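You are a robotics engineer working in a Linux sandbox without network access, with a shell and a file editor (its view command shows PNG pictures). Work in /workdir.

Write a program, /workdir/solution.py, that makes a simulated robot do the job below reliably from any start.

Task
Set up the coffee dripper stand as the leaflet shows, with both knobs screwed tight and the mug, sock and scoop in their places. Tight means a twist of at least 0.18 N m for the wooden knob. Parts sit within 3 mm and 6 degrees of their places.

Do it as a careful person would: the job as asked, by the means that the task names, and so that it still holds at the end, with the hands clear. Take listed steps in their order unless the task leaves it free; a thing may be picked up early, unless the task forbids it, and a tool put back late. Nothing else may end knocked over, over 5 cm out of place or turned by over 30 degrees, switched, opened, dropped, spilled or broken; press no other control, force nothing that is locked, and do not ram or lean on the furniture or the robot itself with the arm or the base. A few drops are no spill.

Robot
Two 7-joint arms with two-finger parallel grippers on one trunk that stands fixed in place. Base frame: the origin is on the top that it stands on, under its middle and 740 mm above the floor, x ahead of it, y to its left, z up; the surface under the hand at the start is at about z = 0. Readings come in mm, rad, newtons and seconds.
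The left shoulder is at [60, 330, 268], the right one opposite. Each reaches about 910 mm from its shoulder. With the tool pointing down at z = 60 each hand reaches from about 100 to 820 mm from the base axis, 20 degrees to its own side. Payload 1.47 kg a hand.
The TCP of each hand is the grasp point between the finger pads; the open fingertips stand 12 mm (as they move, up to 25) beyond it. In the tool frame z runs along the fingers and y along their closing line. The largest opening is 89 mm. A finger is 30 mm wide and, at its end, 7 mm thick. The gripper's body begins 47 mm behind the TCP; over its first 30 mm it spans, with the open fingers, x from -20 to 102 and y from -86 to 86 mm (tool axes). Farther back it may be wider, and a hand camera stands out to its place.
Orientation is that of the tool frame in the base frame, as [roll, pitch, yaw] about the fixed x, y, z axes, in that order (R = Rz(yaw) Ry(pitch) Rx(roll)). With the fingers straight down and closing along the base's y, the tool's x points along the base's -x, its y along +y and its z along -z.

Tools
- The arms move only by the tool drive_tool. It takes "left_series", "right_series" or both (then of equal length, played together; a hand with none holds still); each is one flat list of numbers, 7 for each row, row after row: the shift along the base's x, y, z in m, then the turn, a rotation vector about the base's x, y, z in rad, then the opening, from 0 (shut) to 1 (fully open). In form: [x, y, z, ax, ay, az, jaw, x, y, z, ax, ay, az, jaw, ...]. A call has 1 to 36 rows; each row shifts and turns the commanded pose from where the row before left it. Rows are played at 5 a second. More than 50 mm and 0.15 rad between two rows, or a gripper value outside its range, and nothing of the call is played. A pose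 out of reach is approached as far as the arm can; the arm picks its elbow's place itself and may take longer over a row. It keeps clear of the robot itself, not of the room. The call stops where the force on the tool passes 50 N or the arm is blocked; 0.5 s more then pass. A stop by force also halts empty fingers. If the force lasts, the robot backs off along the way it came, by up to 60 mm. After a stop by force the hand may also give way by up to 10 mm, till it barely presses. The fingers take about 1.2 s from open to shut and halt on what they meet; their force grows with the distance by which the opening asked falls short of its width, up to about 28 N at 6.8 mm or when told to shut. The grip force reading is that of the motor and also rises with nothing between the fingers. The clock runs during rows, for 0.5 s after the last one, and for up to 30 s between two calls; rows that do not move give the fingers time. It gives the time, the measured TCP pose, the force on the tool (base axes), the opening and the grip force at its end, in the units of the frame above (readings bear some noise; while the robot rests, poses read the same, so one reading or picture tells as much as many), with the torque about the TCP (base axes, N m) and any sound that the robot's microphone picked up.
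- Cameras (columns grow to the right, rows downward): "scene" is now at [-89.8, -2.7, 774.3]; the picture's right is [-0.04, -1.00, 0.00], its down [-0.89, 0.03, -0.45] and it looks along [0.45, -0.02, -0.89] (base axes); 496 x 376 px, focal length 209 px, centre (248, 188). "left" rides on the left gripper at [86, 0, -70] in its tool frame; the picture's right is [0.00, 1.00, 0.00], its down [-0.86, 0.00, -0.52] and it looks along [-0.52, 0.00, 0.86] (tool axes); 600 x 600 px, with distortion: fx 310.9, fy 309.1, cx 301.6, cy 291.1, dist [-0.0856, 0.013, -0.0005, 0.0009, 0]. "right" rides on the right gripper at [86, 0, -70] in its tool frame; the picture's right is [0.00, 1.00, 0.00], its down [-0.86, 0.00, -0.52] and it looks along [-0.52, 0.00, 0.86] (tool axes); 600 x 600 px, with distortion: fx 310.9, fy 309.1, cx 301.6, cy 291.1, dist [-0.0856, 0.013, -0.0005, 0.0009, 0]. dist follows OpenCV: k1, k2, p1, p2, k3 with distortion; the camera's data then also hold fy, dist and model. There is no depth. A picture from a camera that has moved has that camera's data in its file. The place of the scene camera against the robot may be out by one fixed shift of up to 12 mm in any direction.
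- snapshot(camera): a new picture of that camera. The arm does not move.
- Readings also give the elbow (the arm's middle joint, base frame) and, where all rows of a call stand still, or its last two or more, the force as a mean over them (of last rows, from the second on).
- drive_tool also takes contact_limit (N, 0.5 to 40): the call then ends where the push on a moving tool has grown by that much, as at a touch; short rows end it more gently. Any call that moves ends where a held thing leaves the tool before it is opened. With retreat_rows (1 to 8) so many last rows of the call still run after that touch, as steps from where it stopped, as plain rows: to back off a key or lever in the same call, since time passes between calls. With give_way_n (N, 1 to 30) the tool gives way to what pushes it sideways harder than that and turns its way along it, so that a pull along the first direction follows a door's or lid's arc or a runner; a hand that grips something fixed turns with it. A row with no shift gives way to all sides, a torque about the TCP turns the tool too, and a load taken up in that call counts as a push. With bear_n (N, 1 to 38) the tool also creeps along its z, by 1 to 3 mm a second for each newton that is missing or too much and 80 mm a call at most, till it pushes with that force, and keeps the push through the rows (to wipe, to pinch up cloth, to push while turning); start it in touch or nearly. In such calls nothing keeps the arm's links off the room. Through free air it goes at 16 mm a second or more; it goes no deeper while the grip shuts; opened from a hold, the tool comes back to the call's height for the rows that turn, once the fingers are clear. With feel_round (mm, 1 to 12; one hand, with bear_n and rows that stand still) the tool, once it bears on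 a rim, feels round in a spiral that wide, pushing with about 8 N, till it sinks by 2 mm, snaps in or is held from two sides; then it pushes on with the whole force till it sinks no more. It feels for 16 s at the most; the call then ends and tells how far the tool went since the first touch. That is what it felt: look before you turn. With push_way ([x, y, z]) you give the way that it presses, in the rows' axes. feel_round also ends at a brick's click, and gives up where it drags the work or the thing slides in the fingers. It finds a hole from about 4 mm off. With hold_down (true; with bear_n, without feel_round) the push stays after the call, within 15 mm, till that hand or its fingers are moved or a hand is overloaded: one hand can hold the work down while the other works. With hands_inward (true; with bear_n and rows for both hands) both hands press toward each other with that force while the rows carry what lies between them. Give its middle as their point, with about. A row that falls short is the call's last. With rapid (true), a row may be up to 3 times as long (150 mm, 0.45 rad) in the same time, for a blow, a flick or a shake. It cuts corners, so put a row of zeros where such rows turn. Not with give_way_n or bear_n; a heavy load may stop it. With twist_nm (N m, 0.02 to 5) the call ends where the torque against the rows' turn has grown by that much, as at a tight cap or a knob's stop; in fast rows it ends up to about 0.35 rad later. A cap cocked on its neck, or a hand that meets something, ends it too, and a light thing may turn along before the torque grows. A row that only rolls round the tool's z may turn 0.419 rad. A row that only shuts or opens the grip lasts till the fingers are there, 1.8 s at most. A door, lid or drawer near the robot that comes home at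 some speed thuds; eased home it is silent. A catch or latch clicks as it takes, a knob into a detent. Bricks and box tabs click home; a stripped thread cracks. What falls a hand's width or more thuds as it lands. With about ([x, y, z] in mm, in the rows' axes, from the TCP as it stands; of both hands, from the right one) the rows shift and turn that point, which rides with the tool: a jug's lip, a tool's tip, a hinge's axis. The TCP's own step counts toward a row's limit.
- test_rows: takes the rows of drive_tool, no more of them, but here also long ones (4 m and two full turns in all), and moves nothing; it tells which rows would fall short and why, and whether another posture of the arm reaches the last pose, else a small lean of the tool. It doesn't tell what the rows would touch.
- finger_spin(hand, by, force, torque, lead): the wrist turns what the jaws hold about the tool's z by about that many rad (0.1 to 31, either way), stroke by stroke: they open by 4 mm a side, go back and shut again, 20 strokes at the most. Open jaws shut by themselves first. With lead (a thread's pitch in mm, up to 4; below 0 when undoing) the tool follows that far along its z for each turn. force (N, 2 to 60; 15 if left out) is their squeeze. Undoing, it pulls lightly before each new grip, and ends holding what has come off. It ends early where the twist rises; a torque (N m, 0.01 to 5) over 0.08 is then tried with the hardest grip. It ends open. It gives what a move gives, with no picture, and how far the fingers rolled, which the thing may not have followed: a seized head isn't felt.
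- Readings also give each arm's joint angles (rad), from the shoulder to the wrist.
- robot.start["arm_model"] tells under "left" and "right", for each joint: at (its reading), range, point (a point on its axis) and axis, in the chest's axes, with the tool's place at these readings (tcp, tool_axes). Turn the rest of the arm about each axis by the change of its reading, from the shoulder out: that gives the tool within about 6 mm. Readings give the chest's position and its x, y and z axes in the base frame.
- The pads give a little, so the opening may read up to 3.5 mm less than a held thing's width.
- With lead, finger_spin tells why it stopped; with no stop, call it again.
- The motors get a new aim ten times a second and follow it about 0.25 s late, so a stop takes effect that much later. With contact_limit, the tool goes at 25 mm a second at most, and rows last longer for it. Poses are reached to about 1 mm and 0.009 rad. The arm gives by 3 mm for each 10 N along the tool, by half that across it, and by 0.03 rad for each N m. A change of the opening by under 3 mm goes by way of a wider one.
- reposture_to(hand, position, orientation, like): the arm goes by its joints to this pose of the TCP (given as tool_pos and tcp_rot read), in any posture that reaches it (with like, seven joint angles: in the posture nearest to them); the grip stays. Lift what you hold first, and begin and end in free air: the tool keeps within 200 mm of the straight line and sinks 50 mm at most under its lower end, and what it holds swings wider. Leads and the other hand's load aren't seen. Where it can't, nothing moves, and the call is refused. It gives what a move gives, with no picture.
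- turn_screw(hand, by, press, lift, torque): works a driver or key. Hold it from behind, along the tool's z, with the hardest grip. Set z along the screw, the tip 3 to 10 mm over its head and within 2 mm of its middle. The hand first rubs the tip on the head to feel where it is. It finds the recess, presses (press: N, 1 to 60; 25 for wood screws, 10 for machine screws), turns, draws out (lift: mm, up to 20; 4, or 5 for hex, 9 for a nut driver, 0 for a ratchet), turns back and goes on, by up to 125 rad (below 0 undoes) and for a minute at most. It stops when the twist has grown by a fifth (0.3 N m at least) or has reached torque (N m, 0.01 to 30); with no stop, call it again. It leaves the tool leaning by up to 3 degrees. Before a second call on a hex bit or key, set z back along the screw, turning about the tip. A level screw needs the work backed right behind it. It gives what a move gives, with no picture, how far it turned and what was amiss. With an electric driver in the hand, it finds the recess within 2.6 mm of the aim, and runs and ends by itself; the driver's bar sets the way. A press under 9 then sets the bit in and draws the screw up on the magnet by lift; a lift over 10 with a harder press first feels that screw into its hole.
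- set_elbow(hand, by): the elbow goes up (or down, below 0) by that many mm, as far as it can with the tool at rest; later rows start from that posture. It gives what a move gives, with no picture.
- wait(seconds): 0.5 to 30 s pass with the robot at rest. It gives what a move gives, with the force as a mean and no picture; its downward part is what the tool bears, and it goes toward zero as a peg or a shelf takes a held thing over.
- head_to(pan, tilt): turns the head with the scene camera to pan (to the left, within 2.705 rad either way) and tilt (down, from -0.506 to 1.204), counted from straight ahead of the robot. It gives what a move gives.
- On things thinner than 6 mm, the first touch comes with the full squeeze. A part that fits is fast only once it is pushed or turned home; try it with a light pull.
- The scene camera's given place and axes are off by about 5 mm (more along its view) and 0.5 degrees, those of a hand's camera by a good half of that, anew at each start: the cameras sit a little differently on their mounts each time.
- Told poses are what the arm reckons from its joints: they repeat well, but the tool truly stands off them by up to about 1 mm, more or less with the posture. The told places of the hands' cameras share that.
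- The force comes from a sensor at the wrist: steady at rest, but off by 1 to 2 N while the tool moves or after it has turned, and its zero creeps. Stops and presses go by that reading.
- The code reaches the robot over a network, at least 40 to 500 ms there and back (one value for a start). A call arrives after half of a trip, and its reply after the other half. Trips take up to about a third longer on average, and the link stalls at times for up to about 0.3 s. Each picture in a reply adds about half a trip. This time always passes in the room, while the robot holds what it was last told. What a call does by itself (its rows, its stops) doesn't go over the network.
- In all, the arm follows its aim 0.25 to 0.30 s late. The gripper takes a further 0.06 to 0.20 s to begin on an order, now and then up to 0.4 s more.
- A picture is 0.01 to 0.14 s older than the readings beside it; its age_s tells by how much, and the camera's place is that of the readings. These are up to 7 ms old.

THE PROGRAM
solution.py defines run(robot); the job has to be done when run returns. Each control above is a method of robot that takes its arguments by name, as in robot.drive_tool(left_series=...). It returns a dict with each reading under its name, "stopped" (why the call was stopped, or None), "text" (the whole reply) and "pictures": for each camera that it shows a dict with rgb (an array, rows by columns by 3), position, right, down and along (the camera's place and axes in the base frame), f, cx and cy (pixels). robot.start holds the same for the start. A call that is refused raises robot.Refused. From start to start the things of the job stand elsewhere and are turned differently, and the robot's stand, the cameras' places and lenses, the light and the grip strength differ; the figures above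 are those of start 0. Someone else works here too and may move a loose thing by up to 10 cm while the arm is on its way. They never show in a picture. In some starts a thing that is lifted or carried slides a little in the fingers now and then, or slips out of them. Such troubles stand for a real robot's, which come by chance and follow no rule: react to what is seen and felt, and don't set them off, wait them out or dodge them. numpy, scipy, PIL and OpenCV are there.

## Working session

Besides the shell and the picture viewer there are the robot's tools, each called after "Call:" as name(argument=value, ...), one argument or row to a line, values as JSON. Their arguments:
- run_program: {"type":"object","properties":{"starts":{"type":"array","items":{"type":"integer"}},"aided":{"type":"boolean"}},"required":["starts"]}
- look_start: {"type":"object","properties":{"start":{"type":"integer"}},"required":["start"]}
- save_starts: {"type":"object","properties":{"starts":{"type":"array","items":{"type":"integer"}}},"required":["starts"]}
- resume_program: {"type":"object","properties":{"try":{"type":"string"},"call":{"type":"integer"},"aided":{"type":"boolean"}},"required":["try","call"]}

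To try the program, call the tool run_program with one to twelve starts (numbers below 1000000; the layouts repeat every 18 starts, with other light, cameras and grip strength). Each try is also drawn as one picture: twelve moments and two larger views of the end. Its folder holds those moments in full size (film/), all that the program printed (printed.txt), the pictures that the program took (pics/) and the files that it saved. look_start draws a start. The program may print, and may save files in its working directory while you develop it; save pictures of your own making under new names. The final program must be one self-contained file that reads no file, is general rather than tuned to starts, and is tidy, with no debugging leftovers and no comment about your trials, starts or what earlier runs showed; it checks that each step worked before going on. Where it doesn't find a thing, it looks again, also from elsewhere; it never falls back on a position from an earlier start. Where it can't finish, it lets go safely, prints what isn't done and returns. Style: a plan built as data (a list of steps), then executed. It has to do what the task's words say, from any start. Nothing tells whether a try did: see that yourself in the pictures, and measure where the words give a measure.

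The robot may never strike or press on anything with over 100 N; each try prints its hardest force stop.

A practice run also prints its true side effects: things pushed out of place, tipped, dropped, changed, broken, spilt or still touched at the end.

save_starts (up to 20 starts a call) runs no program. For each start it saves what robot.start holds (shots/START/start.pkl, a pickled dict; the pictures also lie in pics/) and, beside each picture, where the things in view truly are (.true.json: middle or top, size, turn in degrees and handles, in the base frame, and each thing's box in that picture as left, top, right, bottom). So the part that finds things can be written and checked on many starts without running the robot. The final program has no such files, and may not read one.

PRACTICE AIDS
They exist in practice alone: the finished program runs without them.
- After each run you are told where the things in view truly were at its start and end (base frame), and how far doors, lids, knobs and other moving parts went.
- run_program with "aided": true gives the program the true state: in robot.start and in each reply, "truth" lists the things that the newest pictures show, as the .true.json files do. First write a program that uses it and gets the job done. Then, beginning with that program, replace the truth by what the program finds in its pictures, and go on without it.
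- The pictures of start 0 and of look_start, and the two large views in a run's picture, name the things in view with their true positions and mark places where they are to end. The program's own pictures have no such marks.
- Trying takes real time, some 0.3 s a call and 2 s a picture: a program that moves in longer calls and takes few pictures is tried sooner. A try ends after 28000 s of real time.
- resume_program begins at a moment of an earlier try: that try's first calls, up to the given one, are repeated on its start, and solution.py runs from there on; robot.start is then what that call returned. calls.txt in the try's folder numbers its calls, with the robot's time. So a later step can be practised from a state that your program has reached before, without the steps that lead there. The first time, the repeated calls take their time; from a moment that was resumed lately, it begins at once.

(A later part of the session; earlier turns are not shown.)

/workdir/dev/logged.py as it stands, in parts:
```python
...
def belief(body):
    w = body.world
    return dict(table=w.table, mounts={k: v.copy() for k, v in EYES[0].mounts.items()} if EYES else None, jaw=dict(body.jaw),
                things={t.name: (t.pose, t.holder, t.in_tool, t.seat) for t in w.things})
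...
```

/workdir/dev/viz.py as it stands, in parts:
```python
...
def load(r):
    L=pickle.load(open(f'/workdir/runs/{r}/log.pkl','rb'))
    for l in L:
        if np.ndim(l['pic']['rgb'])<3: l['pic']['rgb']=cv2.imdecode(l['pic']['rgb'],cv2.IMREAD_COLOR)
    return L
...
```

```bash
cd /workdir; cat src/80_work.py
```

```text
# ---------------------------------------------------------------------------------------------------------- the job

@dataclass(eq=False)
class Step:
    """One step of the leaflet. Steps of the same stage may be taken in either order.

    seat is the part's pose in the base's frame, depth how far it goes into or over its supports, and play how wide a
    mark that is to hit. When it is lowered, and pushed with `press` N if it sticks, it has to land less than `lands` mm
    above its seat. It is then screwed down to a `twist` of so many N m. If it has a front, it may be put in up to
    `askew` degrees off and be turned in its seat.
    """
    stage: int
    title: str
    part: str
    seat: np.ndarray
    depth: float
    supports: tuple = ()
    play: float = 1.2
    lands: float = 2.5
    press: float = 0.0
    twist: float = 0.0
    askew: int = 0


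POST_FOOT = BASE_HEIGHT - TENON
TOP_LEVEL = POST_FOOT + SHOULDER_HEIGHT + TOP_HEIGHT
STUD_LEFT = STUD_TIP - SHOULDER_HEIGHT - TOP_HEIGHT

PLAN = [
    Step(1, "mug into the recess", "mug", shift(0, POST_Y, 18) @ turn(2, 241), 4, play=2.4, askew=60),
    Step(2, "left post into its socket", "post A", shift(-POST_X, POST_Y, POST_FOOT), TENON, press=15),
    Step(2, "right post into its socket", "post B", shift(POST_X, POST_Y, POST_FOOT), TENON, press=15),
    Step(3, "top over the studs", "top", shift(0, POST_Y, TOP_LEVEL - TOP_HEIGHT), STUD_LEFT + TOP_HEIGHT,
         supports=("post A", "post B")),
    Step(4, "left knob screwed tight", "knob A", shift(-POST_X, POST_Y, TOP_LEVEL), STUD_LEFT, supports=("post A",),
         lands=7.0, twist=0.18),
    Step(4, "right knob screwed tight", "knob B", shift(POST_X, POST_Y, TOP_LEVEL), STUD_LEFT, supports=("post B",),
         lands=7.0, twist=0.18),
    Step(5, "sock into the top", "sock", shift(0, POST_Y, TOP_LEVEL), 80, supports=("top",), play=2.4, lands=4, askew=45),
    Step(6, "scoop into its hole", "scoop", shift(*SCOOP_HOLE, 6), 16, play=1.6, lands=5, press=8, askew=180),
]
SEATS = {step.part: step.seat for step in PLAN}

ROUNDS, FAILURES = 40, 14
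LIGHTLY, DRAG = 1.5, 5.0
FINE_ANGLE, ALLOWED_ANGLE = 3.0, 5.5
ENOUGH_SIDES = 5
PITCH, OFF_THE_HOLE, SNUG, SPARE_TWIST = 1.0, 6.0, 0.1, 0.12
FULL_STROKE, SHORT_STROKE = -200.0, -60.0
QUICK, GENTLE = 16.0, 1.7


def nudged(pose, spacing):
    """A pose shifted a little sideways to the points of a honeycomb, from its middle outward."""
    points = [spacing * (a * direction(0) + b * direction(60)) for a in range(-2, 3) for b in range(-2, 3)]
    return [shift(*point) @ pose for point in sorted(points, key=norm) if norm(point) < min(2.1 * spacing, 3.3)]


def clear_of_table(tool, opening):
    """A pose of the tool, raised as far as it takes to keep the fingers off the table."""
    balls = finger_balls(opening)
    return raised(tool, max((balls[:, 3] - apply(tool, balls[:, :3])[:, 2]).max(), 0))


class Hands:
    """Takes hold of things, puts them down and turns them. Keeps a list of tool poses at which that went wrong."""

    def __init__(self, body, eyes):
        self.body, self.eyes, self.world = body, eyes, body.world
        self.shunned = []

    def planner(self, thing):
        return Planner(self.world, thing, self.shunned)

    @contextmanager
    def trying(self, hand, tool):
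        try:
            yield
        except Trouble:
            self.shunned.append((hand, tool))
            raise

    def take_stance(self, thing, hand, grasp, place, stroke=()):
        """Brings a hand before a place, or over it if it is loaded, with the other arm clear of all that follows."""
        planner = self.planner(thing)
        place.lift = planner.free_lift(place.pose) if thing.seat is None else LIFTS[0]
        if not thing.holder:
            self.body.set_opening(hand, min(self.body.jaw[hand] * FULL_OPENING, grasp.opening))
        for stance in itertools.islice(planner.stances(hand, grasp, place), 3):
            needed = [stance.backed, stance.lifted, stance.gripping, *planner.free_way(hand, grasp, stance, stroke)]
            with suppress(Blocked):
                self.body.reach(hand, stance.lifted if thing.holder else stance.backed, needed)
                self.world.booked[hand] = needed
                return
        raise Blocked(f"the {hand} arm cannot get there with the {thing.name}")

    @contextmanager
    def fingers_round(self, thing, hand, grasp, stroke=()):
        """Brings the open fingers round a thing, if it is still there; unless they end holding it, they draw back."""
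        body = self.body
        with self.trying(hand, thing.pose @ grasp.pose):
            self.take_stance(thing, hand, grasp, Place(thing.pose), stroke)
            body.set_opening(hand, grasp.opening)
            if not self.eyes.is_still_there(thing, hand, 8):
                raise Trouble(f"the {thing.name} is not where it was")
        tool = clear_of_table(thing.pose @ grasp.pose, grasp.opening)
        body.glide(hand, tool @ shift(z=-40))
        body.settle(hand, tool @ shift(z=-40), 0.8)
        try:
            with self.trying(hand, tool):
                if body.glide(hand, tool, contact_limit=TOUCH):
                    body.glide(hand, self.world.tool[hand] @ shift(z=-1.5))
                if thing.seat is None and not self.eyes.is_still_there(thing, hand, 5):
                    raise Trouble(f"the {thing.name} is not where it was")
                if gap(self.world.tool[hand], tool)[0] > 4.5:
                    raise Trouble(f"the fingers met something on their way to the {thing.name}")
                yield
        finally:
            if not thing.holder:
                self.let_go(hand, grasp)

    def grip(self, thing, hand, grasp):
        self.body.set_opening(hand, 0)
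        if thing.shape is KNOB and thing.seat is not None and self.world.opening[hand] < 5:
            self.world.drop(thing)
        if abs(self.world.opening[hand] - grasp.width) > 4.5:
            raise Trouble(f"the fingers did not close on the {thing.name} as they should")

    def let_go(self, hand, grasp):
        load = self.world.load_of(hand)
        if load:
            load.holder = None
        self.body.set_opening(hand, grasp.opening)
        self.body.glide(hand, self.world.tool[hand] @ shift(z=-APPROACH), step=10)
        self.world.booked[hand] = []

    def pick(self, thing, leg):
        """Grips a thing and lifts it; if it does not come up as it should, it is put straight back."""
        world, hand = self.world, leg.hand
        with self.fingers_round(thing, hand, leg.grasp):
            self.grip(thing, hand, leg.grasp)
            gripping, in_tool = world.tool[hand], inverse(world.tool[hand]) @ thing.pose
            thing.holder, thing.width = hand, world.opening[hand]
            thing.in_tool = shift(y=-apply(in_tool, leg.grasp.pose[:3, 3])[1]) @ in_tool
        try:
            with self.trying(hand, gripping):
                for lift in sorted({LIFTS[0], leg.start.lift}):
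                    self.body.glide(hand, raised(gripping, lift), step=10)
        except Trouble:
            if thing.holder:
                self.land(thing, leg.grasp)
            raise

    def bring_over(self, thing, leg, stroke=()):
        self.take_stance(thing, leg.hand, replace(leg.grasp, pose=inverse(thing.in_tool)), leg.end, stroke)

    def land(self, thing, grasp):
        """Lowers a held thing straight down until it touches, and lets go of it."""
        hand, height = thing.holder, apply(thing.pose, thing.shape.corners)[:, 2].min()
        rest = raised(thing.pose, -height)
        self.body.glide(hand, raised(self.world.tool[hand], -height - 15), step=4, contact_limit=TOUCH)
        thing.holder, thing.pose = None, rest
        self.let_go(hand, grasp)

    def set_down(self, thing, leg):
        """Lays a held thing on a free spot of the table."""
        with self.trying(leg.hand, leg.end.pose @ inverse(thing.in_tool)):
            self.bring_over(thing, leg)
        self.land(thing, leg.grasp)

    def put_away(self, thing):
        """Gets a thing out of the hand: onto a free spot, however it is held, or else straight down."""
        planner, thing.upset = self.planner(thing), True
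        for height in (0, 12, 25) if thing.width else (50, 25):
            leg = planner.first_leg([Place(raised(place.pose, height), final=True) for place in planner.resting_places()])
            with suppress(Trouble):
                if leg and thing.holder:
                    return self.set_down(thing, leg)
        if thing.holder:
            self.land(thing, planner.grasps[0])

    def hover(self, step, hand, tool):
        """Brings a held part to just above its supports, rising before it goes sideways."""
        now, start = self.world.tool[hand], raised(tool, step.depth + 4)
        self.body.glide(hand, raised(now, max(start[2, 3] - now[2, 3], 0)), start, step=10)
        self.body.settle(hand, start)

    def touch_down(self, step, hand, tool):
        """Lowers a held part until it touches, and pushes it on if it sticks; gives the height that is left."""
        if not self.body.glide(hand, raised(tool, -5), step=LIGHTLY, contact_limit=TOUCH):
            raise Trouble(f"the {step.part} touched nothing")
        if step.press and self.world.tool[hand][2, 3] - tool[2, 3] < step.depth - 0.5:
            self.body.play(hand, [np.zeros(6)] * 6, bear_n=step.press, push_way=[0, 0, -1])
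        return self.world.tool[hand][2, 3] - tool[2, 3]

    def lower(self, step, hand, tool):
        """Lowers a held part into its seat, trying a little to each side if it stands on a rim; tells if it went in."""
        for aim in nudged(tool, step.play):
            self.hover(step, hand, aim)
            if self.touch_down(step, hand, aim) < step.lands:
                return True
        return False

    def find_thread(self, step, hand, tool):
        """Feels the stud's tip with a knob's underside, then seeks the spot where the knob sinks below that."""
        self.hover(step, hand, tool @ shift(y=OFF_THE_HOLE))
        error = self.touch_down(step, hand, tool @ shift(y=OFF_THE_HOLE)) - step.depth
        for aim in nudged(raised(tool, error), step.play) if abs(error) < 4 else ():
            self.hover(step, hand, aim)
            weight = self.body.weigh(hand)
            if self.touch_down(step, hand, aim) < step.lands or self.has_caught(hand, weight):
                return True
        return False

    def has_caught(self, hand, weight):
        """Whether a knob has caught its thread: lifted a little, it then carries its post, and is lowered again."""
        self.body.glide(hand, raised(self.world.tool[hand], 4))
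        if self.body.weigh(hand) < weight + 0.75:
            return False
        self.body.glide(hand, raised(self.world.tool[hand], -9), step=LIGHTLY, contact_limit=2 * TOUCH)
        return True

    def free_tools(self, thing, hand, grasp, stroke):
        """The tool's poses for as much of a thing's stroke as the arm is free to make from where it is."""
        tools = [pose @ inverse(thing.pose) @ self.world.tool[hand] for pose in stroke]
        mover = Mover(self.world, hand, grasp.opening, thing, seating=True)
        return tools[:len(mover.free_way(self.world.joints[hand], tools))]

    def adjust(self, thing, target):
        """Without lifting a thing, shifts it to a pose and turns it toward that pose as far as one stroke gets."""
        before = thing.pose
        angle = heading((inverse(target) @ before)[:3, 0])
        stroke = shifting(before, target @ turn(2, angle)) + turning(target @ turn(2, angle), -angle)
        hand, grasp = self.planner(thing).turning_key(stroke)
        with self.fingers_round(thing, hand, grasp, stroke):
            self.grip(thing, hand, grasp)
            in_tool = inverse(self.world.tool[hand]) @ thing.pose
            tools = self.free_tools(thing, hand, grasp, [thing.pose @ inverse(before) @ pose for pose in stroke])
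            jammed = self.body.glide(hand, *tools, step=6, contact_limit=JAMMED)
            self.world.put(thing, self.world.tool[hand] @ in_tool)
            if jammed or len(tools) < 2:
                raise Trouble(f"the {thing.name} cannot be moved that way")

    def shove(self, thing):
        """Shifts a thing that the fingers cannot get round over the table, toward where it has more room."""
        body = self.body
        for stroke, pushes, drags in self.planner(thing).shoves():
            with suppress(Trouble):
                hand, push = Planner(self.world, thing, self.shunned, pushes).turning_key(stroke)
                with self.fingers_round(thing, hand, push, stroke):
                    tools = self.free_tools(thing, hand, push, stroke)
                    if drags:
                        body.play(hand, [np.zeros(6)] * 6, bear_n=DRAG)
                        body.glide(hand, *[raised(tool, -4) for tool in tools], step=6, bear_n=DRAG)
                    else:
                        body.glide(hand, *tools, step=6, contact_limit=JAMMED)
                        body.glide(hand, between(self.world.tool[hand], thing.pose @ push.pose, 0.1))
                return

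    def screw_down(self, step, thing):
        """Turns a knob stroke by stroke until it is snug, then tightens it to well over the twist that is asked."""
        body, world, spare = self.body, self.world, SPARE_TWIST
        hand, grasp = self.planner(thing).turning_key(turning(thing.pose, FULL_STROKE))

        def stroke(most, pace, twist):
            """Grips, turns, lets loose and goes back; tells whether the knob resisted with that twist."""
            poses, start = turning(thing.pose, most), heading(world.tool[hand][:3, 0])
            arc, unloaded = most * len(self.free_tools(thing, hand, grasp, poses)) / len(poses), body.twist(hand)
            if arc > -30:
                raise Trouble(f"the {hand} arm has no room to turn the {thing.name}")
            self.grip(thing, hand, grasp)
            resisted = body.roll(hand, arc, pace, twist_nm=twist + max(unloaded - body.twist(hand), 0))
            turned = wrap(heading(world.tool[hand][:3, 0]) - start - arc / 2) + arc / 2
            body.set_opening(hand, grasp.opening)
            world.put(thing, raised(thing.pose, max(PITCH * turned / 360, step.seat[2, 3] - thing.seat[2, 3])))
            body.roll(hand, -turned, QUICK)
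            body.settle(hand, thing.pose @ grasp.pose, 0.8)
            return resisted

        with self.fingers_round(thing, hand, grasp, turning(thing.pose, FULL_STROKE)):
            for _ in range(40):
                if stroke(FULL_STROKE, QUICK, SNUG):
                    if stroke(SHORT_STROKE, GENTLE, step.twist + spare):
                        return
                    spare = max(0.7 * spare, 0.02)
            raise Trouble(f"the {thing.name} does not get tight")


class Worker:
    """Carries out the steps of the plan and keeps count of those that are done."""

    def __init__(self, robot):
        self.world = World()
        self.body = Body(robot, self.world)
        self.eyes = Eyes(self.body)
        self.hands = Hands(self.body, self.eyes)
        self.done, self.tight, self.misses = set(), set(), 0
        self.tolerance = dict.fromkeys(PLAN, FINE_ANGLE)

    def persist(self, title, action):
        """Repeats an action, whatever went wrong in it, until it says that nothing is left to do."""
        failures = 0
        for _ in range(ROUNDS):
            self.world.booked = {hand: [] for hand in HANDS}
            try:
                if action():
                    return
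            except Lost:
                raise
            except Trouble as trouble:
                print(f"{title}: {trouble}")
                failures += 1
                if failures == FAILURES:
                    break
                if isinstance(trouble, Blocked):
                    self.world.booked = {hand: [] for hand in HANDS}
                    self.body.spread_out()
        raise Trouble(f"{title}: out of attempts")

    def get_bearings(self):
        self.eyes.survey(self.eyes.find_room(), [thing for thing in self.world.things if thing.shape is not LEAFLET])
        self.persist("measuring the base", self.eyes.calibrate)

    def elbow_room(self, base_pose):
        """From how many sides a hand could get at the last part, with the base in a pose; none if a knob is cramped."""
        with self.world.supposing():
            for step in PLAN:
                self.world[step.part].seat = step.seat
            self.world.put(self.world["base"], base_pose)
            if not all(Planner(self.world, self.world[step.part]).can_turn(-120) for step in PLAN if step.twist):
                return 0
            return Planner(self.world, self.world[PLAN[-1].part]).open_sides()

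    def roomier_place(self, base):
        """A pose to slide the base to, if the hands would be too cramped where it lies."""
        best, most = None, self.elbow_room(base.pose) + 1
        for pose in self.hands.planner(base).slide_ends()[:120] if most < ENOUGH_SIDES else ():
            sides = self.elbow_room(pose)
            if sides > most:
                best, most = pose, sides
            if most > ENOUGH_SIDES:
                break
        return best

    def make_room(self):
        """Slides the base, while it is still empty, to where the hands will get at all of its seats."""
        base = self.world["base"]
        for _ in range(4):
            target = self.roomier_place(base)
            if target is None:
                break
            with suppress(Trouble):
                self.hands.adjust(base, target)
            self.persist("looking at the base", lambda: self.eyes.inspect(base))

    def goal(self, step):
        """Where the part belongs: its seat on the base, following its supports as they truly stand."""
        base = self.world["base"].pose
        if not step.supports:
            return base @ step.seat
        if any(self.world[name].seat is None for name in step.supports):
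            raise Lost(f"what is to carry the {step.part} is no longer in its place")
        due = np.array([(*SEATS[name][:2, 3], TOP_LEVEL) for name in step.supports])
        true = np.array([apply(self.world[name].seat @ inverse(SEATS[name]), point) for name, point in zip(step.supports, due)])
        return base @ shift(*(true - due).mean(0)[:2]) @ step.seat @ turn(2, heading(true[-1] - true[0]))

    def misfit(self, step):
        """How a part stands off its goal: sideways and upward in mm, tilted and turned in degrees."""
        off = inverse(self.goal(step)) @ self.world[step.part].pose
        return norm(off[:2, 3]), off[2, 3], tilt_of(off), heading(off[:3, 0])

    def sits(self, step):
        sideways, upward, tilt, _ = self.misfit(step)
        return sideways < 4.5 and upward < step.lands + 0.7 and tilt < 7.5

    def stands_true(self, step):
        """Whether a part that can lean or turn in its seat is upright and faces the right way."""
        _, _, tilt, yaw = self.misfit(step)
        return not step.askew or max(1.4 * tilt, abs(yaw)) <= self.tolerance[step]

    def settled(self, step):
        """The pose that a part has in its seat, given how far it is turned and, if it screws, how high it stands."""
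        _, upward, _, yaw = self.misfit(step)
        yaw = yaw if step.askew or step.twist else 90 * round(yaw / 90)
        return self.goal(step) @ shift(z=np.clip(upward, 0, step.lands) * bool(step.twist)) @ turn(2, yaw)

    def square_up(self):
        """Sets right the record of any part of the frame that was last measured further off than its seat allows."""
        for step in PLAN:
            if self.world[step.part] in self.world.frame():
                sideways, _, tilt, _ = self.misfit(step)
                if sideways > 2.5 or tilt > 2:
                    self.world.put(self.world[step.part], self.settled(step))

    def next_leg(self, step, thing):
        """The first carry on the best way of a thing to the seat of a step, or None."""
        goal, planner = self.goal(step), self.hands.planner(thing)
        places = [Place(goal @ twin, final=True) for twin in thing.shape.twins]
        places += [Place(goal @ turn(2, yaw), True, LEG_COST + abs(yaw) / 60)
                   for yaw in range(-step.askew, step.askew + 1, 15) if yaw]
        leg = planner.first_leg(places)
        if leg is None or leg.cost > 3.5 * LEG_COST:
            leg = planner.first_leg(places + planner.resting_places())
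        return leg

    def easiest_order(self, steps):
        """Orders the steps of a stage, and shares out its like parts, so that the arms have the least trouble."""
        parts, options = [self.world[step.part] for step in steps], []
        if len(steps) < 2 or any(part.seat is not None for part in parts):
            return steps
        for part in parts:
            self.persist(f"looking at the {part.name}", lambda: self.eyes.inspect(part))
        if any(part.pose is None for part in parts):
            return steps
        for order, shares in itertools.product(itertools.permutations(steps), itertools.permutations(parts)):
            cost = 0.0
            with self.world.supposing():
                for step, part in zip(order, shares):
                    leg = self.next_leg(step, part)
                    cost += leg.cost if leg else 100
                    part.pose = self.goal(step)
            options.append((cost, order, shares))
        _, order, shares = min(options, key=lambda option: option[0])
        for step, part in zip(order, shares):
            part.name = step.part
        return order

    def carry_out(self, step):
        """Gets a step done; if something fell meanwhile, the earlier steps are looked over and mended."""
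        if step not in self.done:
            self.persist(step.title, lambda: self.advance(step))
        if self.world.shaken:
            self.world.shaken, earlier = False, [other for other in PLAN if other in self.done]
            self.review(earlier)
            for other in earlier:
                self.carry_out(other)

    def advance(self, step):
        """Does the next thing that a step needs, and tells whether the step is done by that."""
        thing = self.world[step.part]
        self.square_up()
        try:
            if thing.seat is None:
                self.carry(step, thing)
            elif step.twist and thing not in self.tight:
                self.hands.screw_down(step, thing)
                self.tight.add(thing)
            elif not self.stands_true(step):
                if abs(self.misfit(step)[3]) < 10:
                    self.tolerance[step] = min(self.tolerance[step] + 0.7, ALLOWED_ANGLE)
                self.hands.adjust(thing, self.goal(step))
        finally:
            if thing.seat is not None and thing.pose is not None:
                self.check(step, [] if step.askew else [self.eyes.picture(hand) for hand in HANDS])
        return step in self.done

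    def carry(self, step, thing):
        if thing.holder and (not thing.width or self.misses >= 3):
            self.hands.put_away(thing)
        if not thing.holder:
            self.misses = 0
            self.eyes.inspect(thing)
        leg = self.next_leg(step, thing)
        if leg is None:
            if thing.holder:
                self.hands.put_away(thing)
            else:
                self.hands.shove(thing)
            raise Trouble(f"no way was found to carry the {thing.name}")
        if not thing.holder:
            self.hands.pick(thing, leg)
        if leg.end.final:
            self.fit_in(step, thing, leg)
        else:
            self.hands.set_down(thing, leg)

    def fit_in(self, step, thing, leg):
        """Measures a held part over its seat and puts it in; it is let go only once it is felt and seen to sit."""
        world, body, eyes, hands, hand = self.world, self.body, self.eyes, self.hands, leg.hand
        twin = inverse(self.goal(step)) @ leg.end.pose
        with hands.trying(hand, leg.end.pose @ inverse(thing.in_tool)):
            hands.bring_over(thing, leg, turning(leg.end.pose, SHORT_STROKE) if step.twist else ())
            if not eyes.measure_load(thing, apply(self.goal(step), (0, 0, step.depth * (thing.shape is not SOCK)))):
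                thing.width = None
                raise Trouble(f"the {thing.name} cannot be made out in the hand")
        tool = self.goal(step) @ twin @ inverse(thing.in_tool)
        distance, angle = gap(world.tool[hand], raised(tool, leg.end.lift))
        if distance > 8 or angle > 6:
            raise Trouble(f"the {thing.name} has shifted in the fingers")
        body.glide(hand, raised(tool, leg.end.lift))
        try:
            with hands.trying(hand, tool):
                if not (hands.find_thread(step, hand, tool) if step.twist else
                        hands.lower(step, hand, tool) and eyes.sees_load(thing) and self.sits(step)):
                    raise Trouble(f"the {thing.name} did not go in")
        except Trouble:
            self.misses += 1
            body.glide(hand, raised(world.tool[hand], tool[2, 3] + leg.end.lift - world.tool[hand][2, 3]), step=8)
            raise
        if step.twist:
            tools = hands.free_tools(thing, hand, leg.grasp, turning(thing.pose, SHORT_STROKE))
            body.glide(hand, *[raised(pose, -0.07 * count) for count, pose in enumerate(tools)], twist_nm=SNUG)
        thing.seat = inverse(world["base"].pose) @ thing.pose
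        hands.let_go(hand, leg.grasp)

    def measure_seated(self, step, views):
        """Measures the stand and a part in it; a part with a front is tried in all the ways that it might face."""
        thing = self.world[step.part]
        self.eyes.measure_frame(views)
        yaws = [6, -6, *range(15, 360, 30)] if step.askew else []
        return self.eyes.measure_on_stand(thing, views, [thing.pose @ turn(2, yaw) for yaw in yaws])

    def check(self, step, views):
        """Judges a seated part by some views, and by closer ones if there is any doubt, and records the verdict."""
        world, eyes, thing = self.world, self.eyes, self.world[step.part]
        self.done.discard(step)
        world.put(thing, self.settled(step))
        expected, support = thing.seat, self.measure_seated(step, views) if views else Support(0, 0)
        if not (support.confirms and self.sits(step) and self.stands_true(step)) or (
                thing in self.tight and self.misfit(step)[1] > 1.5):
            world.put(thing, world["base"].pose @ expected)
            views = eyes.look_round(landmarks_of(thing), FROM_ABOVE if step.askew else FROM_THE_SIDE, [thing], 2)
            support = self.measure_seated(step, views or [eyes.picture(hand) for hand in HANDS])
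        if support.denies and eyes.is_gone(thing, views):
            self.tight.discard(thing)
            eyes.find_again(thing, views)
            raise Trouble(f"the {thing.name} did not stay in its place")
        if support.confirms and not self.sits(step) and not step.twist:
            thing.seat = None
            raise Trouble(f"the {thing.name} does not sit well")
        _, upward, tilt, _ = self.misfit(step)
        if upward > 2:
            self.tight.discard(thing)
        if self.stands_true(step) and (thing in self.tight or not step.twist):
            self.done.add(step)
            self.tolerance[step] = ALLOWED_ANGLE
        if tilt < FINE_ANGLE / 1.4 or not step.askew:
            world.put(thing, self.settled(step))

    def review(self, steps):
        """Looks the stand over from several sides; tells whether all of some steps still hold."""
        parts = [self.world[step.part] for step in steps]
        views = self.eyes.look_round(np.concatenate([landmarks_of(part)[:4] for part in parts]), FROM_AFAR, parts, 3)
        for step in steps:
            try:
                self.check(step, views)
            except Trouble as trouble:
                print(f"{step.title}: {trouble}")
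        return self.done.issuperset(steps)

    def stand_back(self):
        """Puts down whatever is held and draws both arms away from the stand."""
        self.world.booked = {hand: [] for hand in HANDS}
        for thing in self.world.things:
            with suppress(Trouble):
                if thing.holder:
                    self.hands.put_away(thing)
        base = self.world["base"]
        for hand in HANDS if base.pose is not None else ():
            with suppress(Trouble):
                self.body.park(hand, lambda joints: -min(norm(tool_pose(hand, joints)[:2, 3] - base.centre[:2]), 350) / 100)


def run(robot):
    worker = Worker(robot)
    try:
        worker.get_bearings()
        worker.make_room()
        for _ in range(3):
            for _, steps in itertools.groupby(PLAN, key=lambda step: step.stage):
                for step in worker.easiest_order(list(steps)):
                    worker.carry_out(step)
            if worker.review(PLAN):
                break
    except Trouble as trouble:
        print(f"Giving up: {trouble}")
    finally:
        worker.stand_back()
    undone = [step.title for step in PLAN if step not in worker.done]
    print("Not done: " + "; ".join(undone) if undone else "The dripper stand is set up.")
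```

```bash
cd /workdir; ls runs | tail -30; cat dev/logged.py | head -120; grep -n "STUD_TIP\|SHOULDER_HEIGHT\|TOP_HEIGHT =" src/30_parts.py | head; grep -n "def weigh" -A10 src/50_body.py
```

```text
026_start176
026_start177
026_start178
026_start179
026_start184
027_start176
028_start172
029_start176
030_start181
030_start182
030_start183
030_start185
030_start186
030_start187
030_start188
030_start191
030_start192
030_start194
031_start1001
031_start1002
031_start1003
032_start200
033_start199
033_start203
033_start205
033_start206
033_start209
033_start210
033_start212
033_start214
import pickle, time, traceback, sys
np.set_printoptions(precision=2, suppress=True, linewidth=170)
LOG, BELIEF, CALLS = [], {}, [0]
def belief(body):
    w = body.world
    return dict(table=w.table, mounts={k: v.copy() for k, v in EYES[0].mounts.items()} if EYES else None, jaw=dict(body.jaw),
                things={t.name: (t.pose, t.holder, t.in_tool, t.seat) for t in w.things})
EYES = []
_eyes_init = Eyes.__init__
def _init(self, body): _eyes_init(self, body); EYES[:] = [self]
Eyes.__init__ = _init
_call = Body.call
def _counted(self, control, **arguments):
    f, names = sys._getframe(1), []
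    while f and len(names) < 12: names.append(f.f_code.co_name); f = f.f_back
    BELIEF[CALLS[0]] = dict(belief(self), next=(control, arguments), stack=names, state={k: v for k, v in self.readings.items() if k not in ("pictures", "arm_model", "truth")})
    CALLS[0] += 1
    reply = _call(self, control, **arguments)
    for line in reply["text"].split("\n"):
        if any(word in line for word in ("leant", "sound", "heard", "thud", "left the")): print("   !!", CALLS[0], control, line[:150])
    if control == "snapshot":
        camera = arguments["camera"]
        pic = dict(reply["pictures"][camera]); pic["rgb"] = cv2.imencode(".png", np.asarray(pic["rgb"]))[1]
        LOG.append(dict(BELIEF[CALLS[0] - 1], call=CALLS[0], cam=camera, pic=pic, truth=reply.get("truth"), tag=''))
    return reply
Body.call = _counted
def save_log(): pickle.dump(LOG, open('log.pkl', 'wb')); pickle.dump(BELIEF, open('belief.pkl', 'wb'))
def show(w):
    print('  ', '; '.join('%s %s' % (t.name, None if t.pose is None else '%s %.0f %.0f' % (t.centre.round(), heading(t.pose[:3, 0]), tilt_of(t.pose))) for t in w.things))
def restore(robot, b, call=0):
    w = World(); w.table = b['table']; CALLS[0] = call
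    for t in w.things: t.pose, t.holder, t.in_tool, t.seat = b['things'][t.name]
    robot.start = {**b['state'], **robot.start}
    body = Body(robot, w); eyes = Eyes(body); eyes.mounts.update(b['mounts'])
    body.jaw = b.get('jaw') or {h: 0.0 if w.load_of(h) else w.opening[h] / FULL_OPENING for h in HANDS}
    return w, body, eyes
126:POST_X, POST_Y, BASE_HEIGHT, TOP_HEIGHT = 68.0, 5.0, 22.0, 14.0
127:TENON, SHOULDER_HEIGHT, STUD_TIP = 15.0, 200.0, 222.0
152:    {"light wood": [Solid(bevelled(10, TENON) + bevelled(10, SHOULDER_HEIGHT)),
154:     "brass": [lathe([(3, SHOULDER_HEIGHT), (3, STUD_TIP)], count=16)]},
88:    def weigh(self, hand):
89-        """What the tool bears at rest, in N."""
90-        return -self.call("wait", seconds=1)[hand + "_force"][2]
91-
92-    def settle(self, hand, pose, tolerance=0.5):
93-        """Takes out what is left of the tool's distance from a pose that it has nearly reached."""
94-        for _ in range(4):
95-            distance, angle = gap(self.world.tool[hand], pose)
96-            if distance < tolerance and angle < tolerance:
97-                return
98-            self.play(hand, [difference(self.world.tool[hand], pose), np.zeros(6), np.zeros(6)])
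```

```bash
cd /workdir; grep -n "to_twist\|on_table" -r src dev/*.py | grep -v "dev/lib.py"; awk 'length>125 {print FILENAME": "FNR": "length}' src/*.py; cat build.py
```

```text
src/10_geometry.py:90:def to_twist(pose):
src/10_geometry.py:142:def on_table(x, y, yaw=0.0):
dev/mock.py:9:    for n,p in EXTRA.get(lay,{}).items(): w[n].pose=on_table(*p)
dev/mock.py:11:    if tilt_of(s.pose)<10 and w['beaker'].pose is None and s.pose[2,3]>85: w['beaker'].pose=on_table(*s.pose[:2,3])
dev/r_full.py:52:    B = on_table(*bases[-1]['centre'][:2], bases[-1]['yaw']); out = []
dev/r_refuse.py:13:    w['leaflet'].pose=on_table(282,536,47)
src/20_arm.py: 35: 128
src/30_parts.py: 169: 127
src/30_parts.py: 203: 126
src/64_fit.py: 152: 130
src/66_eyes.py: 167: 128
src/66_eyes.py: 171: 126
src/70_planner.py: 72: 130
src/70_planner.py: 104: 126
src/80_work.py: 366: 128
import glob,sys
s=''.join(open(f).read() for f in sorted(glob.glob('/workdir/src/*.py')))
open('/workdir/dev/lib.py','w').write(s)
if len(sys.argv)>1 and sys.argv[1]=='final': open('/workdir/solution.py','w').write(s)
elif len(sys.argv)>1 and sys.argv[1]!='lib': open('/workdir/solution.py','w').write(s+'\n\n'+''.join(open(f'/workdir/dev/{a}.py').read() for a in sys.argv[1:]))
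```

```bash
cd /workdir; cat dev/r_full.py | sed -n 1,80p; grep -h "touch_down\|has_caught" runs/03[23]*/trace.txt | head -80; sed -n 80,150p src/10_geometry.py
```

```text
TRACE = open('trace.txt', 'w'); WK = []
def tr(*a): print('%4d %4.0f' % (CALLS[0], WK[0].body.readings['clock']), *a, file=TRACE, flush=True)
def spy(cls, name, before=None, after=None):
    old = getattr(cls, name)
    def new(self, *a, **k):
        if before: before(self, *a, **k)
        t = time.process_time()
        try: r = old(self, *a, **k)
        except Trouble as e:
            if name in ('advance', 'calibrate', 'review', 'adjust'): tr('  TROUBLE', e)
            raise
        if after: after(self, r, time.process_time() - t, *a, **k)
        return r
    setattr(cls, name, new)
def stepof(thing): return next((s for s in PLAN if s.part == thing.name), None)
def mis(thing):
    try: return np.round(WK[0].misfit(stepof(thing)), 1)
    except Exception: return ''
KIND = {'dripper base': BASE, 'dripper post': POST, 'dripper top': TOP, 'enamel mug': MUG, 'cotton coffee sock': SOCK, 'coffee scoop': SCOOP, 'wooden knob': KNOB}
def truth_of(thing):
    items = [t for l in LOG[-3:][::-1] for t in l['truth'] or [] if KIND.get(t['name']) is thing.shape]
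    if not items or thing.pose is None: return ''
    t = min(items, key=lambda t: round(norm(np.array(t['centre']) - thing.centre) / 15))
    return 'belief %s %.0f/%.0f true %s %.0f/%.0f' % (thing.centre.round(1), heading(thing.pose[:3, 0]), tilt_of(thing.pose), t['centre'], t['yaw'], t['tilt'])
def sup(s): return '%.2f/%d' % (s.share, s.count)
spy(Worker, '__init__', after=lambda s, r, t, *a: WK.append(s))
spy(Worker, 'advance', before=lambda s, st: tr('==', st.title))
spy(Worker, 'review', before=lambda s, *a: tr('== review'))
spy(Hands, 'shove', before=lambda s, th: tr('   SHOVE', th.name))
spy(Hands, 'put_away', before=lambda s, th: tr('   PUT AWAY', th.name))
spy(Worker, 'next_leg', after=lambda s, r, t, st, th: tr('  leg', th.name, r and (r.hand, r.end.final, round(r.cost, 1)), 'cpu %.0f' % t))
spy(Worker, 'check', after=lambda s, r, t, st, v: tr('  checked', st.part, st in s.done, mis(s.world[st.part])))
spy(Eyes, 'measure_on_stand', after=lambda s, r, t, th, v, *a: tr('   on stand', th.name, len(v), sup(r), mis(th), truth_of(th)))
spy(Eyes, 'measure_loose', after=lambda s, r, t, th, v, *a: tr('   loose', th.name, len(v), sup(r), truth_of(th)))
spy(Eyes, 'is_still_there', after=lambda s, r, t, th, *a: tr('   still', th.name, r, truth_of(th)))
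spy(Eyes, 'find_again', before=lambda s, th, *a: tr('   FIND AGAIN', th.name))
spy(Hands, 'touch_down', after=lambda s, r, t, st, h, tool: tr('    touch', st.part, round(r, 1), difference(tool, s.world.tool[h])[:2].round(1)))
spy(Hands, 'has_caught', after=lambda s, r, t, h, w: tr('   CAUGHT', r, w, s.body.readings[h + '_force']))
spy(Body, 'edge_toward', before=lambda s, h, j: tr('   EDGE', h), after=lambda s, r, t, h, j: tr('   edged', r, np.round(gap(s.world.tool[h], tool_pose(h, j)))))
spy(Eyes, 'find_leaflet', after=lambda s, r, t, v: tr('   leaflet', len(v), s.world['leaflet'].pose is not None and (s.world['leaflet'].centre.round(), heading(s.world['leaflet'].pose[:3, 0]).round()), [(t['centre'], t['yaw']) for l in LOG for t in l['truth'] or [] if t['name'] == 'leaflet'][:1]))
spy(Hands, 'grip', after=lambda s, r, t, th, h, g: th.seat is None and tr('   grip', h, s.world.opening[h], g.width))
spy(Hands, 'adjust', before=lambda s, th, a: tr('   adjust', th.name, np.round(gap(th.pose, a), 1)))
spy(Body, 'roll', after=lambda s, r, t, h, a, p, **f: f and tr('    roll %.0f pace %.0f' % (a, p), f, r, 'o', s.world.opening[h], 'T', s.readings[h + '_torque'][2], 'yaw %.0f' % heading(s.world.tool[h][:3, 0])))
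spy(Body, 'travel', after=lambda s, r, t, o: t > 6 and tr('   slow travel', r, 'cpu %.0f' % t))
def verdict():
    """Errors against the true base, from the newest truth."""
    seen = {}
    for l in LOG[-12:]:
        for t in l['truth'] or []: seen[t['name'], round(t['centre'][0] / 40), round(t['centre'][1] / 40)] = t
    bases = [t for t in seen.values() if t['name'] == 'dripper base']
    if not bases: return
    B = on_table(*bases[-1]['centre'][:2], bases[-1]['yaw']); out = []
    for st in PLAN:
        th = WK[0].world[st.part]; c = apply(B @ st.seat, th.shape.centre)
        items = [t for t in seen.values() if KIND.get(t['name']) is th.shape]
        if not items: out.append(st.part + ' ?'); continue
        t = min(items, key=lambda t: norm(t['centre'] - c))
        out.append('%s %s t%.0f' % (st.part, np.int_(np.round(t['centre'] - c)), t['tilt']) + (' y%.0f' % wrap(t['yaw'] - heading((B @ st.seat)[:3, 0])) if st.askew else ''))
    print('VERDICT', '; '.join(out)); tr('VERDICT', '; '.join(out))
real_run = run
def run(robot):
    try: real_run(robot)
    except Exception: traceback.print_exc()
    print('cpu %.0f pics %d' % (time.process_time(), len(LOG))); verdict(); save_log()
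def roll_pitch_yaw(pose):
    yaw = np.arctan2(pose[1, 0], pose[0, 0])
    rest = axis_rotation(2, -yaw) @ pose[:3, :3]
    return [float(angle) for angle in (np.arctan2(-rest[1, 2], rest[1, 1]), np.arctan2(-rest[2, 0], rest[0, 0]), yaw)]


def from_twist(twist):
    return make_pose(twist[:3], Rotation.from_rotvec(twist[3:]).as_matrix())


def to_twist(pose):
    return np.r_[pose[:3, 3], rotation_vector(pose[:3, :3])]


def difference(start, end):
    """Shift and rotation vector, in base axes, that lead from one pose to another."""
    return np.r_[end[:3, 3] - start[:3, 3], rotation_vector(end[:3, :3] @ start[:3, :3].T)]


def gap(a, b):
    """Distance in mm and angle in degrees between two poses."""
    d = difference(a, b)
    return norm(d[:3]), np.degrees(norm(d[3:]))


def between(start, end, fraction):
    d = difference(start, end) * fraction
    return make_pose(start[:3, 3] + d[:3], Rotation.from_rotvec(d[3:]).as_matrix() @ start[:3, :3])


def shifting(start, end):
    """Poses in short steps along the straight way from one pose to another."""
    return [between(start, end, share) for share in np.linspace(0, 1, int(gap(start, end)[0] / 12) + 2)[1:]]


def turning(pose, degrees):
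    """Poses in short steps of a turn about a pose's own z."""
    return [pose @ turn(2, angle) for angle in np.linspace(0, degrees, int(abs(degrees) / 5.5) + 2)[1:]]


def heading(vector):
    return np.degrees(np.arctan2(vector[1], vector[0]))


def direction(degrees, elevation=0.0):
    a, e = np.radians(degrees), np.radians(elevation)
    return np.array([np.cos(a) * np.cos(e), np.sin(a) * np.cos(e), np.sin(e)])


def wrap(degrees):
    return (degrees + 180) % 360 - 180


def tilt_of(pose):
    return np.degrees(np.arccos(np.clip(pose[2, 2], -1, 1)))


def evenly_spread(count):
    """Points in the unit cube, in an order that keeps any first few of them evenly spread."""
    return (0.5 + np.outer(np.arange(count), (0.8191725, 0.6710436, 0.5497005))) % 1


def on_table(x, y, yaw=0.0):
    return shift(x, y) @ turn(2, yaw)


def pointing_down(yaw, lean=0.0):
    """Tool orientation with the camera on the side `yaw`; `lean` swings the fingers toward that side (degrees)."""
    return turn(2, yaw) @ turn(0, 180) @ turn(1, lean)
```

```bash
cd /workdir; for d in runs/03[023]*; do echo $d; grep -h "touch knob\|CAUGHT" $d/trace.txt | cut -c1-100; done 2>/dev/null | head -120
```

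```text
runs/030_start181
runs/030_start182
 528  978    CAUGHT False 0.9 [-0.4, 0.1, -0.4]
runs/030_start183
runs/030_start185
 281  675    CAUGHT False -0.0 [-0.3, 0.0, -0.2]
 287  685    CAUGHT False -0.1 [-0.2, 0.2, -0.5]
 293  695    CAUGHT False 0.1 [0.3, -0.1, -0.5]
 301  708    CAUGHT False 0.3 [-0.4, -0.2, -0.2]
 311  725    CAUGHT False 0.1 [0.2, 0.2, -0.3]
 318  737    CAUGHT False -0.1 [-0.1, 0.1, -0.3]
 324  747    CAUGHT False 0.1 [0.0, 0.0, -0.2]
 334  764    CAUGHT False 0.2 [-0.2, 0.3, -0.1]
 340  773    CAUGHT False -0.2 [-0.2, -0.3, 0.0]
 346  783    CAUGHT False 0.2 [-0.3, 0.0, -0.2]
 353  795    CAUGHT False 0.1 [-0.1, 0.0, -0.2]
 363  812    CAUGHT False -0.1 [-0.4, -0.3, -0.1]
 369  821    CAUGHT False 0.3 [-0.1, 0.0, -0.2]
 377  835    CAUGHT False 0.1 [0.0, -0.3, -0.2]
 384  846    CAUGHT False 0.3 [-0.1, -0.2, -0.3]
 390  856    CAUGHT False 0.1 [0.0, 0.1, -0.3]
 397  868    CAUGHT False 0.2 [0.0, 0.1, -0.2]
 404  880    CAUGHT False 0.2 [0.0, 0.1, 0.0]
 414  896    CAUGHT False 0.2 [0.3, -0.1, 0.1]
 431  930    CAUGHT False -0.1 [0.3, 0.0, -0.3]
 439  942    CAUGHT False 0.1 [0.0, -0.1, -0.4]
 445  952    CAUGHT False 0.4 [0.0, 0.1, -0.1]
 455  968    CAUGHT False 0.1 [0.2, 0.2, -0.2]
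 465  985    CAUGHT False 0.2 [-0.1, -0.2, -0.1]
 473  998    CAUGHT False 0.2 [0.2, -0.1, -0.3]
 479 1008    CAUGHT False 0.2 [0.0, -0.4, -0.5]
 486 1019    CAUGHT False 0.4 [-0.1, 0.0, -0.4]
 493 1030    CAUGHT False 0.2 [0.0, -0.2, -0.3]
 503 1047    CAUGHT False 0.5 [0.1, 0.0, -0.2]
 513 1063    CAUGHT False -0.3 [-0.1, 0.0, -0.4]
 519 1073    CAUGHT False 0.3 [0.0, 0.1, -0.3]
 526 1084    CAUGHT False 0.2 [0.2, 0.1, -0.1]
 532 1094    CAUGHT False 0.2 [-0.2, -0.2, -0.3]
 541 1109    CAUGHT False 0.1 [0.0, 0.1, -0.1]
 548 1120    CAUGHT False 0.1 [-0.3, 0.0, -0.1]
 558 1137    CAUGHT False 0.1 [-0.2, -0.3, -0.1]
 564 1146    CAUGHT False 0.3 [0.1, 0.0, -0.2]
 570 1156    CAUGHT False -0.0 [0.3, 0.3, -0.4]
 586 1187    CAUGHT False 0.2 [-0.1, 0.1, -0.5]
 596 1203    CAUGHT False 0.3 [-0.2, 0.0, -0.2]
 603 1215    CAUGHT False 0.3 [0.0, -0.2, -0.2]
 611 1228    CAUGHT False -0.1 [0.0, 0.0, -0.5]
 619 1241    CAUGHT False 0.5 [0.0, -0.1, -0.1]
 627 1254    CAUGHT False 0.1 [0.2, -0.3, -0.3]
 634 1265    CAUGHT False 0.1 [-0.2, -0.2, 0.0]
 640 1275    CAUGHT False 0.4 [0.1, -0.2, -0.2]
 646 1285    CAUGHT False -0.0 [0.2, -0.1, 0.1]
 654 1298    CAUGHT False -0.1 [0.4, 0.1, -0.2]
 660 1308    CAUGHT False -0.0 [0.1, -0.2, -0.4]
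 670 1324    CAUGHT False 0.6 [-0.1, 0.1, -0.1]
 676 1334    CAUGHT False 0.1 [-0.1, -0.2, -0.2]
 682 1344    CAUGHT False 0.3 [0.2, 0.0, -0.4]
 688 1354    CAUGHT False 0.2 [0.3, -0.1, -0.3]
 696 1368    CAUGHT False 0.1 [0.0, -0.2, -0.1]
 707 1386    CAUGHT True -13.0 [-0.3, -0.3, 1.3]
 777 1572    CAUGHT False 0.5 [0.0, -0.1, -0.2]
 786 1586    CAUGHT False -0.0 [0.0, 0.2, -0.3]
 796 1603    CAUGHT False 0.1 [-0.1, 0.2, -0.1]
 805 1618    CAUGHT False -0.3 [0.2, 0.2, -0.4]
 815 1634    CAUGHT False 0.5 [0.2, 0.2, -0.2]
 823 1647    CAUGHT False -0.1 [-0.1, -0.2, -0.3]
 833 1664    CAUGHT False -0.0 [-0.4, 0.0, -0.3]
 843 1680    CAUGHT False 0.1 [0.4, -0.3, -0.2]
 853 1696    CAUGHT False -0.1 [0.2, 0.2, -0.1]
 862 1711    CAUGHT False 0.4 [0.0, -0.3, -0.2]
 872 1728    CAUGHT False -0.1 [-0.2, -0.1, -0.4]
 882 1744    CAUGHT False 0.2 [0.1, 0.1, -0.4]
 888 1754    CAUGHT False 0.2 [0.1, 0.0, 0.1]
 894 1764    CAUGHT False 0.2 [0.2, 0.0, -0.1]
 902 1777    CAUGHT False 0.1 [0.3, 0.1, -0.2]
 909 1789    CAUGHT False 0.3 [-0.3, 0.1, -0.1]
 915 1799    CAUGHT False -0.1 [0.2, 0.0, 0.0]
 921 1809    CAUGHT False 0.1 [-0.2, -0.1, -0.1]
 927 1819    CAUGHT False -0.0 [-0.1, 0.0, 0.0]
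 942 1853    CAUGHT False -0.0 [0.0, 0.1, -0.4]
 948 1863    CAUGHT False 0.2 [0.0, 0.1, -0.4]
 958 1879    CAUGHT False -0.0 [0.2, 0.0, -0.3]
 968 1895    CAUGHT False 0.1 [-0.2, 0.2, 0.0]
 978 1912    CAUGHT False -0.1 [0.1, 0.1, 0.0]
 988 1928    CAUGHT False 0.1 [0.0, -0.2, -0.1]
 995 1939    CAUGHT False 0.4 [-0.1, -0.2, 0.0]
1005 1955    CAUGHT False -0.1 [0.1, 0.0, -0.6]
1013 1968    CAUGHT False 0.1 [-0.1, 0.1, 0.0]
1019 1978    CAUGHT False 0.2 [0.4, 0.2, 0.0]
1025 1988    CAUGHT False 0.2 [-0.4, -0.2, 0.0]
1032 1999    CAUGHT False -0.3 [0.0, 0.1, -0.2]
1039 2010    CAUGHT False 0.3 [0.3, 0.3, -0.2]
1049 2026    CAUGHT False 0.1 [-0.3, -0.2, -0.1]
1056 2038    CAUGHT False -0.1 [-0.1, 0.0, -0.6]
1065 2053    CAUGHT False 0.4 [0.2, -0.4, 0.0]
1075 2069    CAUGHT False -0.2 [0.0, 0.0, -0.3]
1085 2085    CAUGHT False 0.4 [0.1, 0.1, -0.3]
1091 2095    CAUGHT False 0.2 [0.0, 0.2, -0.2]
1105 2119    CAUGHT False 0.1 [0.3, 0.2, -0.3]
1111 2129    CAUGHT False 0.2 [0.4, -0.2, -0.1]
1117 2138    CAUGHT False 0.3 [-0.3, 0.0, -0.5]
1125 2152    CAUGHT False 0.3 [0.0, 0.2, -0.2]
1134 2167    CAUGHT True -0.2 [0.0, -0.1, 1.6]
runs/030_start186
runs/030_start187
runs/030_start188
runs/030_start191
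 324  768    CAUGHT False 0.1 [0.1, -0.1, 0.0]
 333  781    CAUGHT False -0.0 [-0.2, 0.1, -0.1]
 339  790    CAUGHT False 0.3 [0.1, 0.0, 0.0]
 349  805    CAUGHT False -0.2 [0.2, 0.1, 0.0]
 356  815    CAUGHT False -0.0 [-0.1, -0.3, -0.1]
 364  827    CAUGHT False 0.4 [-0.1, -0.1, 0.0]
 373  840    CAUGHT True -0.3 [-0.1, -0.2, 5.6]
 546 1206    CAUGHT False 1.1 [0.2, -0.1, -0.1]
 555 1219    CAUGHT False 0.1 [0.0, -0.3, -0.3]
 561 1228    CAUGHT False 0.1 [0.5, -0.4, -0.1]
 568 1238    CAUGHT False 0.1 [0.0, -0.1, -0.2]
 575 1248    CAUGHT False 0.3 [-0.3, -0.1, -0.1]
 585 1263    CAUGHT False -0.0 [-0.1, -0.3, -0.4]
```

```bash
cd /workdir; for d in runs/03[23]*; do echo $d $(grep -h "touch knob\|CAUGHT" $d/trace.txt | awk '{if ($3=="touch") printf "%s ", $6; else printf "[%s] ", $4}'); done 2>/dev/null
```

```text
runs/032_start200
runs/033_start199 7.9 6.0 7.0 6.0
runs/033_start203 8.6 5.7 7.1 6.0
runs/033_start205 7.9 5.9 7.1 5.6
runs/033_start206 8.4 5.9 7.3 6.4
runs/033_start209 7.0 8.0 [False] 7.7 [False] 7.6 [False] 7.9 [False] 7.9 [False] 7.8 [False] 7.7 [False] 7.7 [False] 7.9 [False] 7.8 [False] 7.8 [False] 7.8 [False] 5.6 8.0 6.1
runs/033_start210
runs/033_start212 8.0 6.0
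runs/033_start214 8.3 5.5
```

```bash
cd /workdir; cat > /tmp/w.py <<'E'
import pickle,glob,sys,numpy as np
sys.path.insert(0,'/workdir/dev')
rows=[]
for d in sorted(glob.glob('/workdir/runs/0[23]*')):
    try: B=pickle.load(open(d+'/belief.pkl','rb'))
    except Exception as e: continue
    ks=sorted(B); last=None
    for k in ks:
        b=B[k]
        if 'stack' not in b: break
        if b['next'][0]=='wait' and 'weigh' in b['stack'] and k+1 in B:
            st=B[k+1]['state']
            holder=[v[1] for n,v in b['things'].items() if n.startswith('knob') and v[1]]
            if not holder: continue
            w=-st[holder[0]+'_force'][2]
            if 'has_caught' in b['stack']:
                if last is not None: rows.append((d.split('/')[-1],k,round(w-last,2),round(last,2)))
            else: last=w
v=np.array([r[2] for r in rows]); print(len(v), np.median(v), v[abs(v)<1].std())
print([r for r in rows if r[2]>0.62])
E
python3 /tmp/w.py
```

```text
184 0.1 0.3066701481636779
[('030_start185', 512, 0.7, -0.3), ('030_start185', 705, 13.3, -13.0), ('030_start185', 804, 0.7, -0.3), ('030_start185', 1004, 0.7, -0.1), ('030_start185', 1055, 0.7, -0.1), ('030_start185', 1132, 0.8, -0.2), ('030_start191', 371, 1.8, -0.3), ('030_start191', 712, 0.7, -0.5)]
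```

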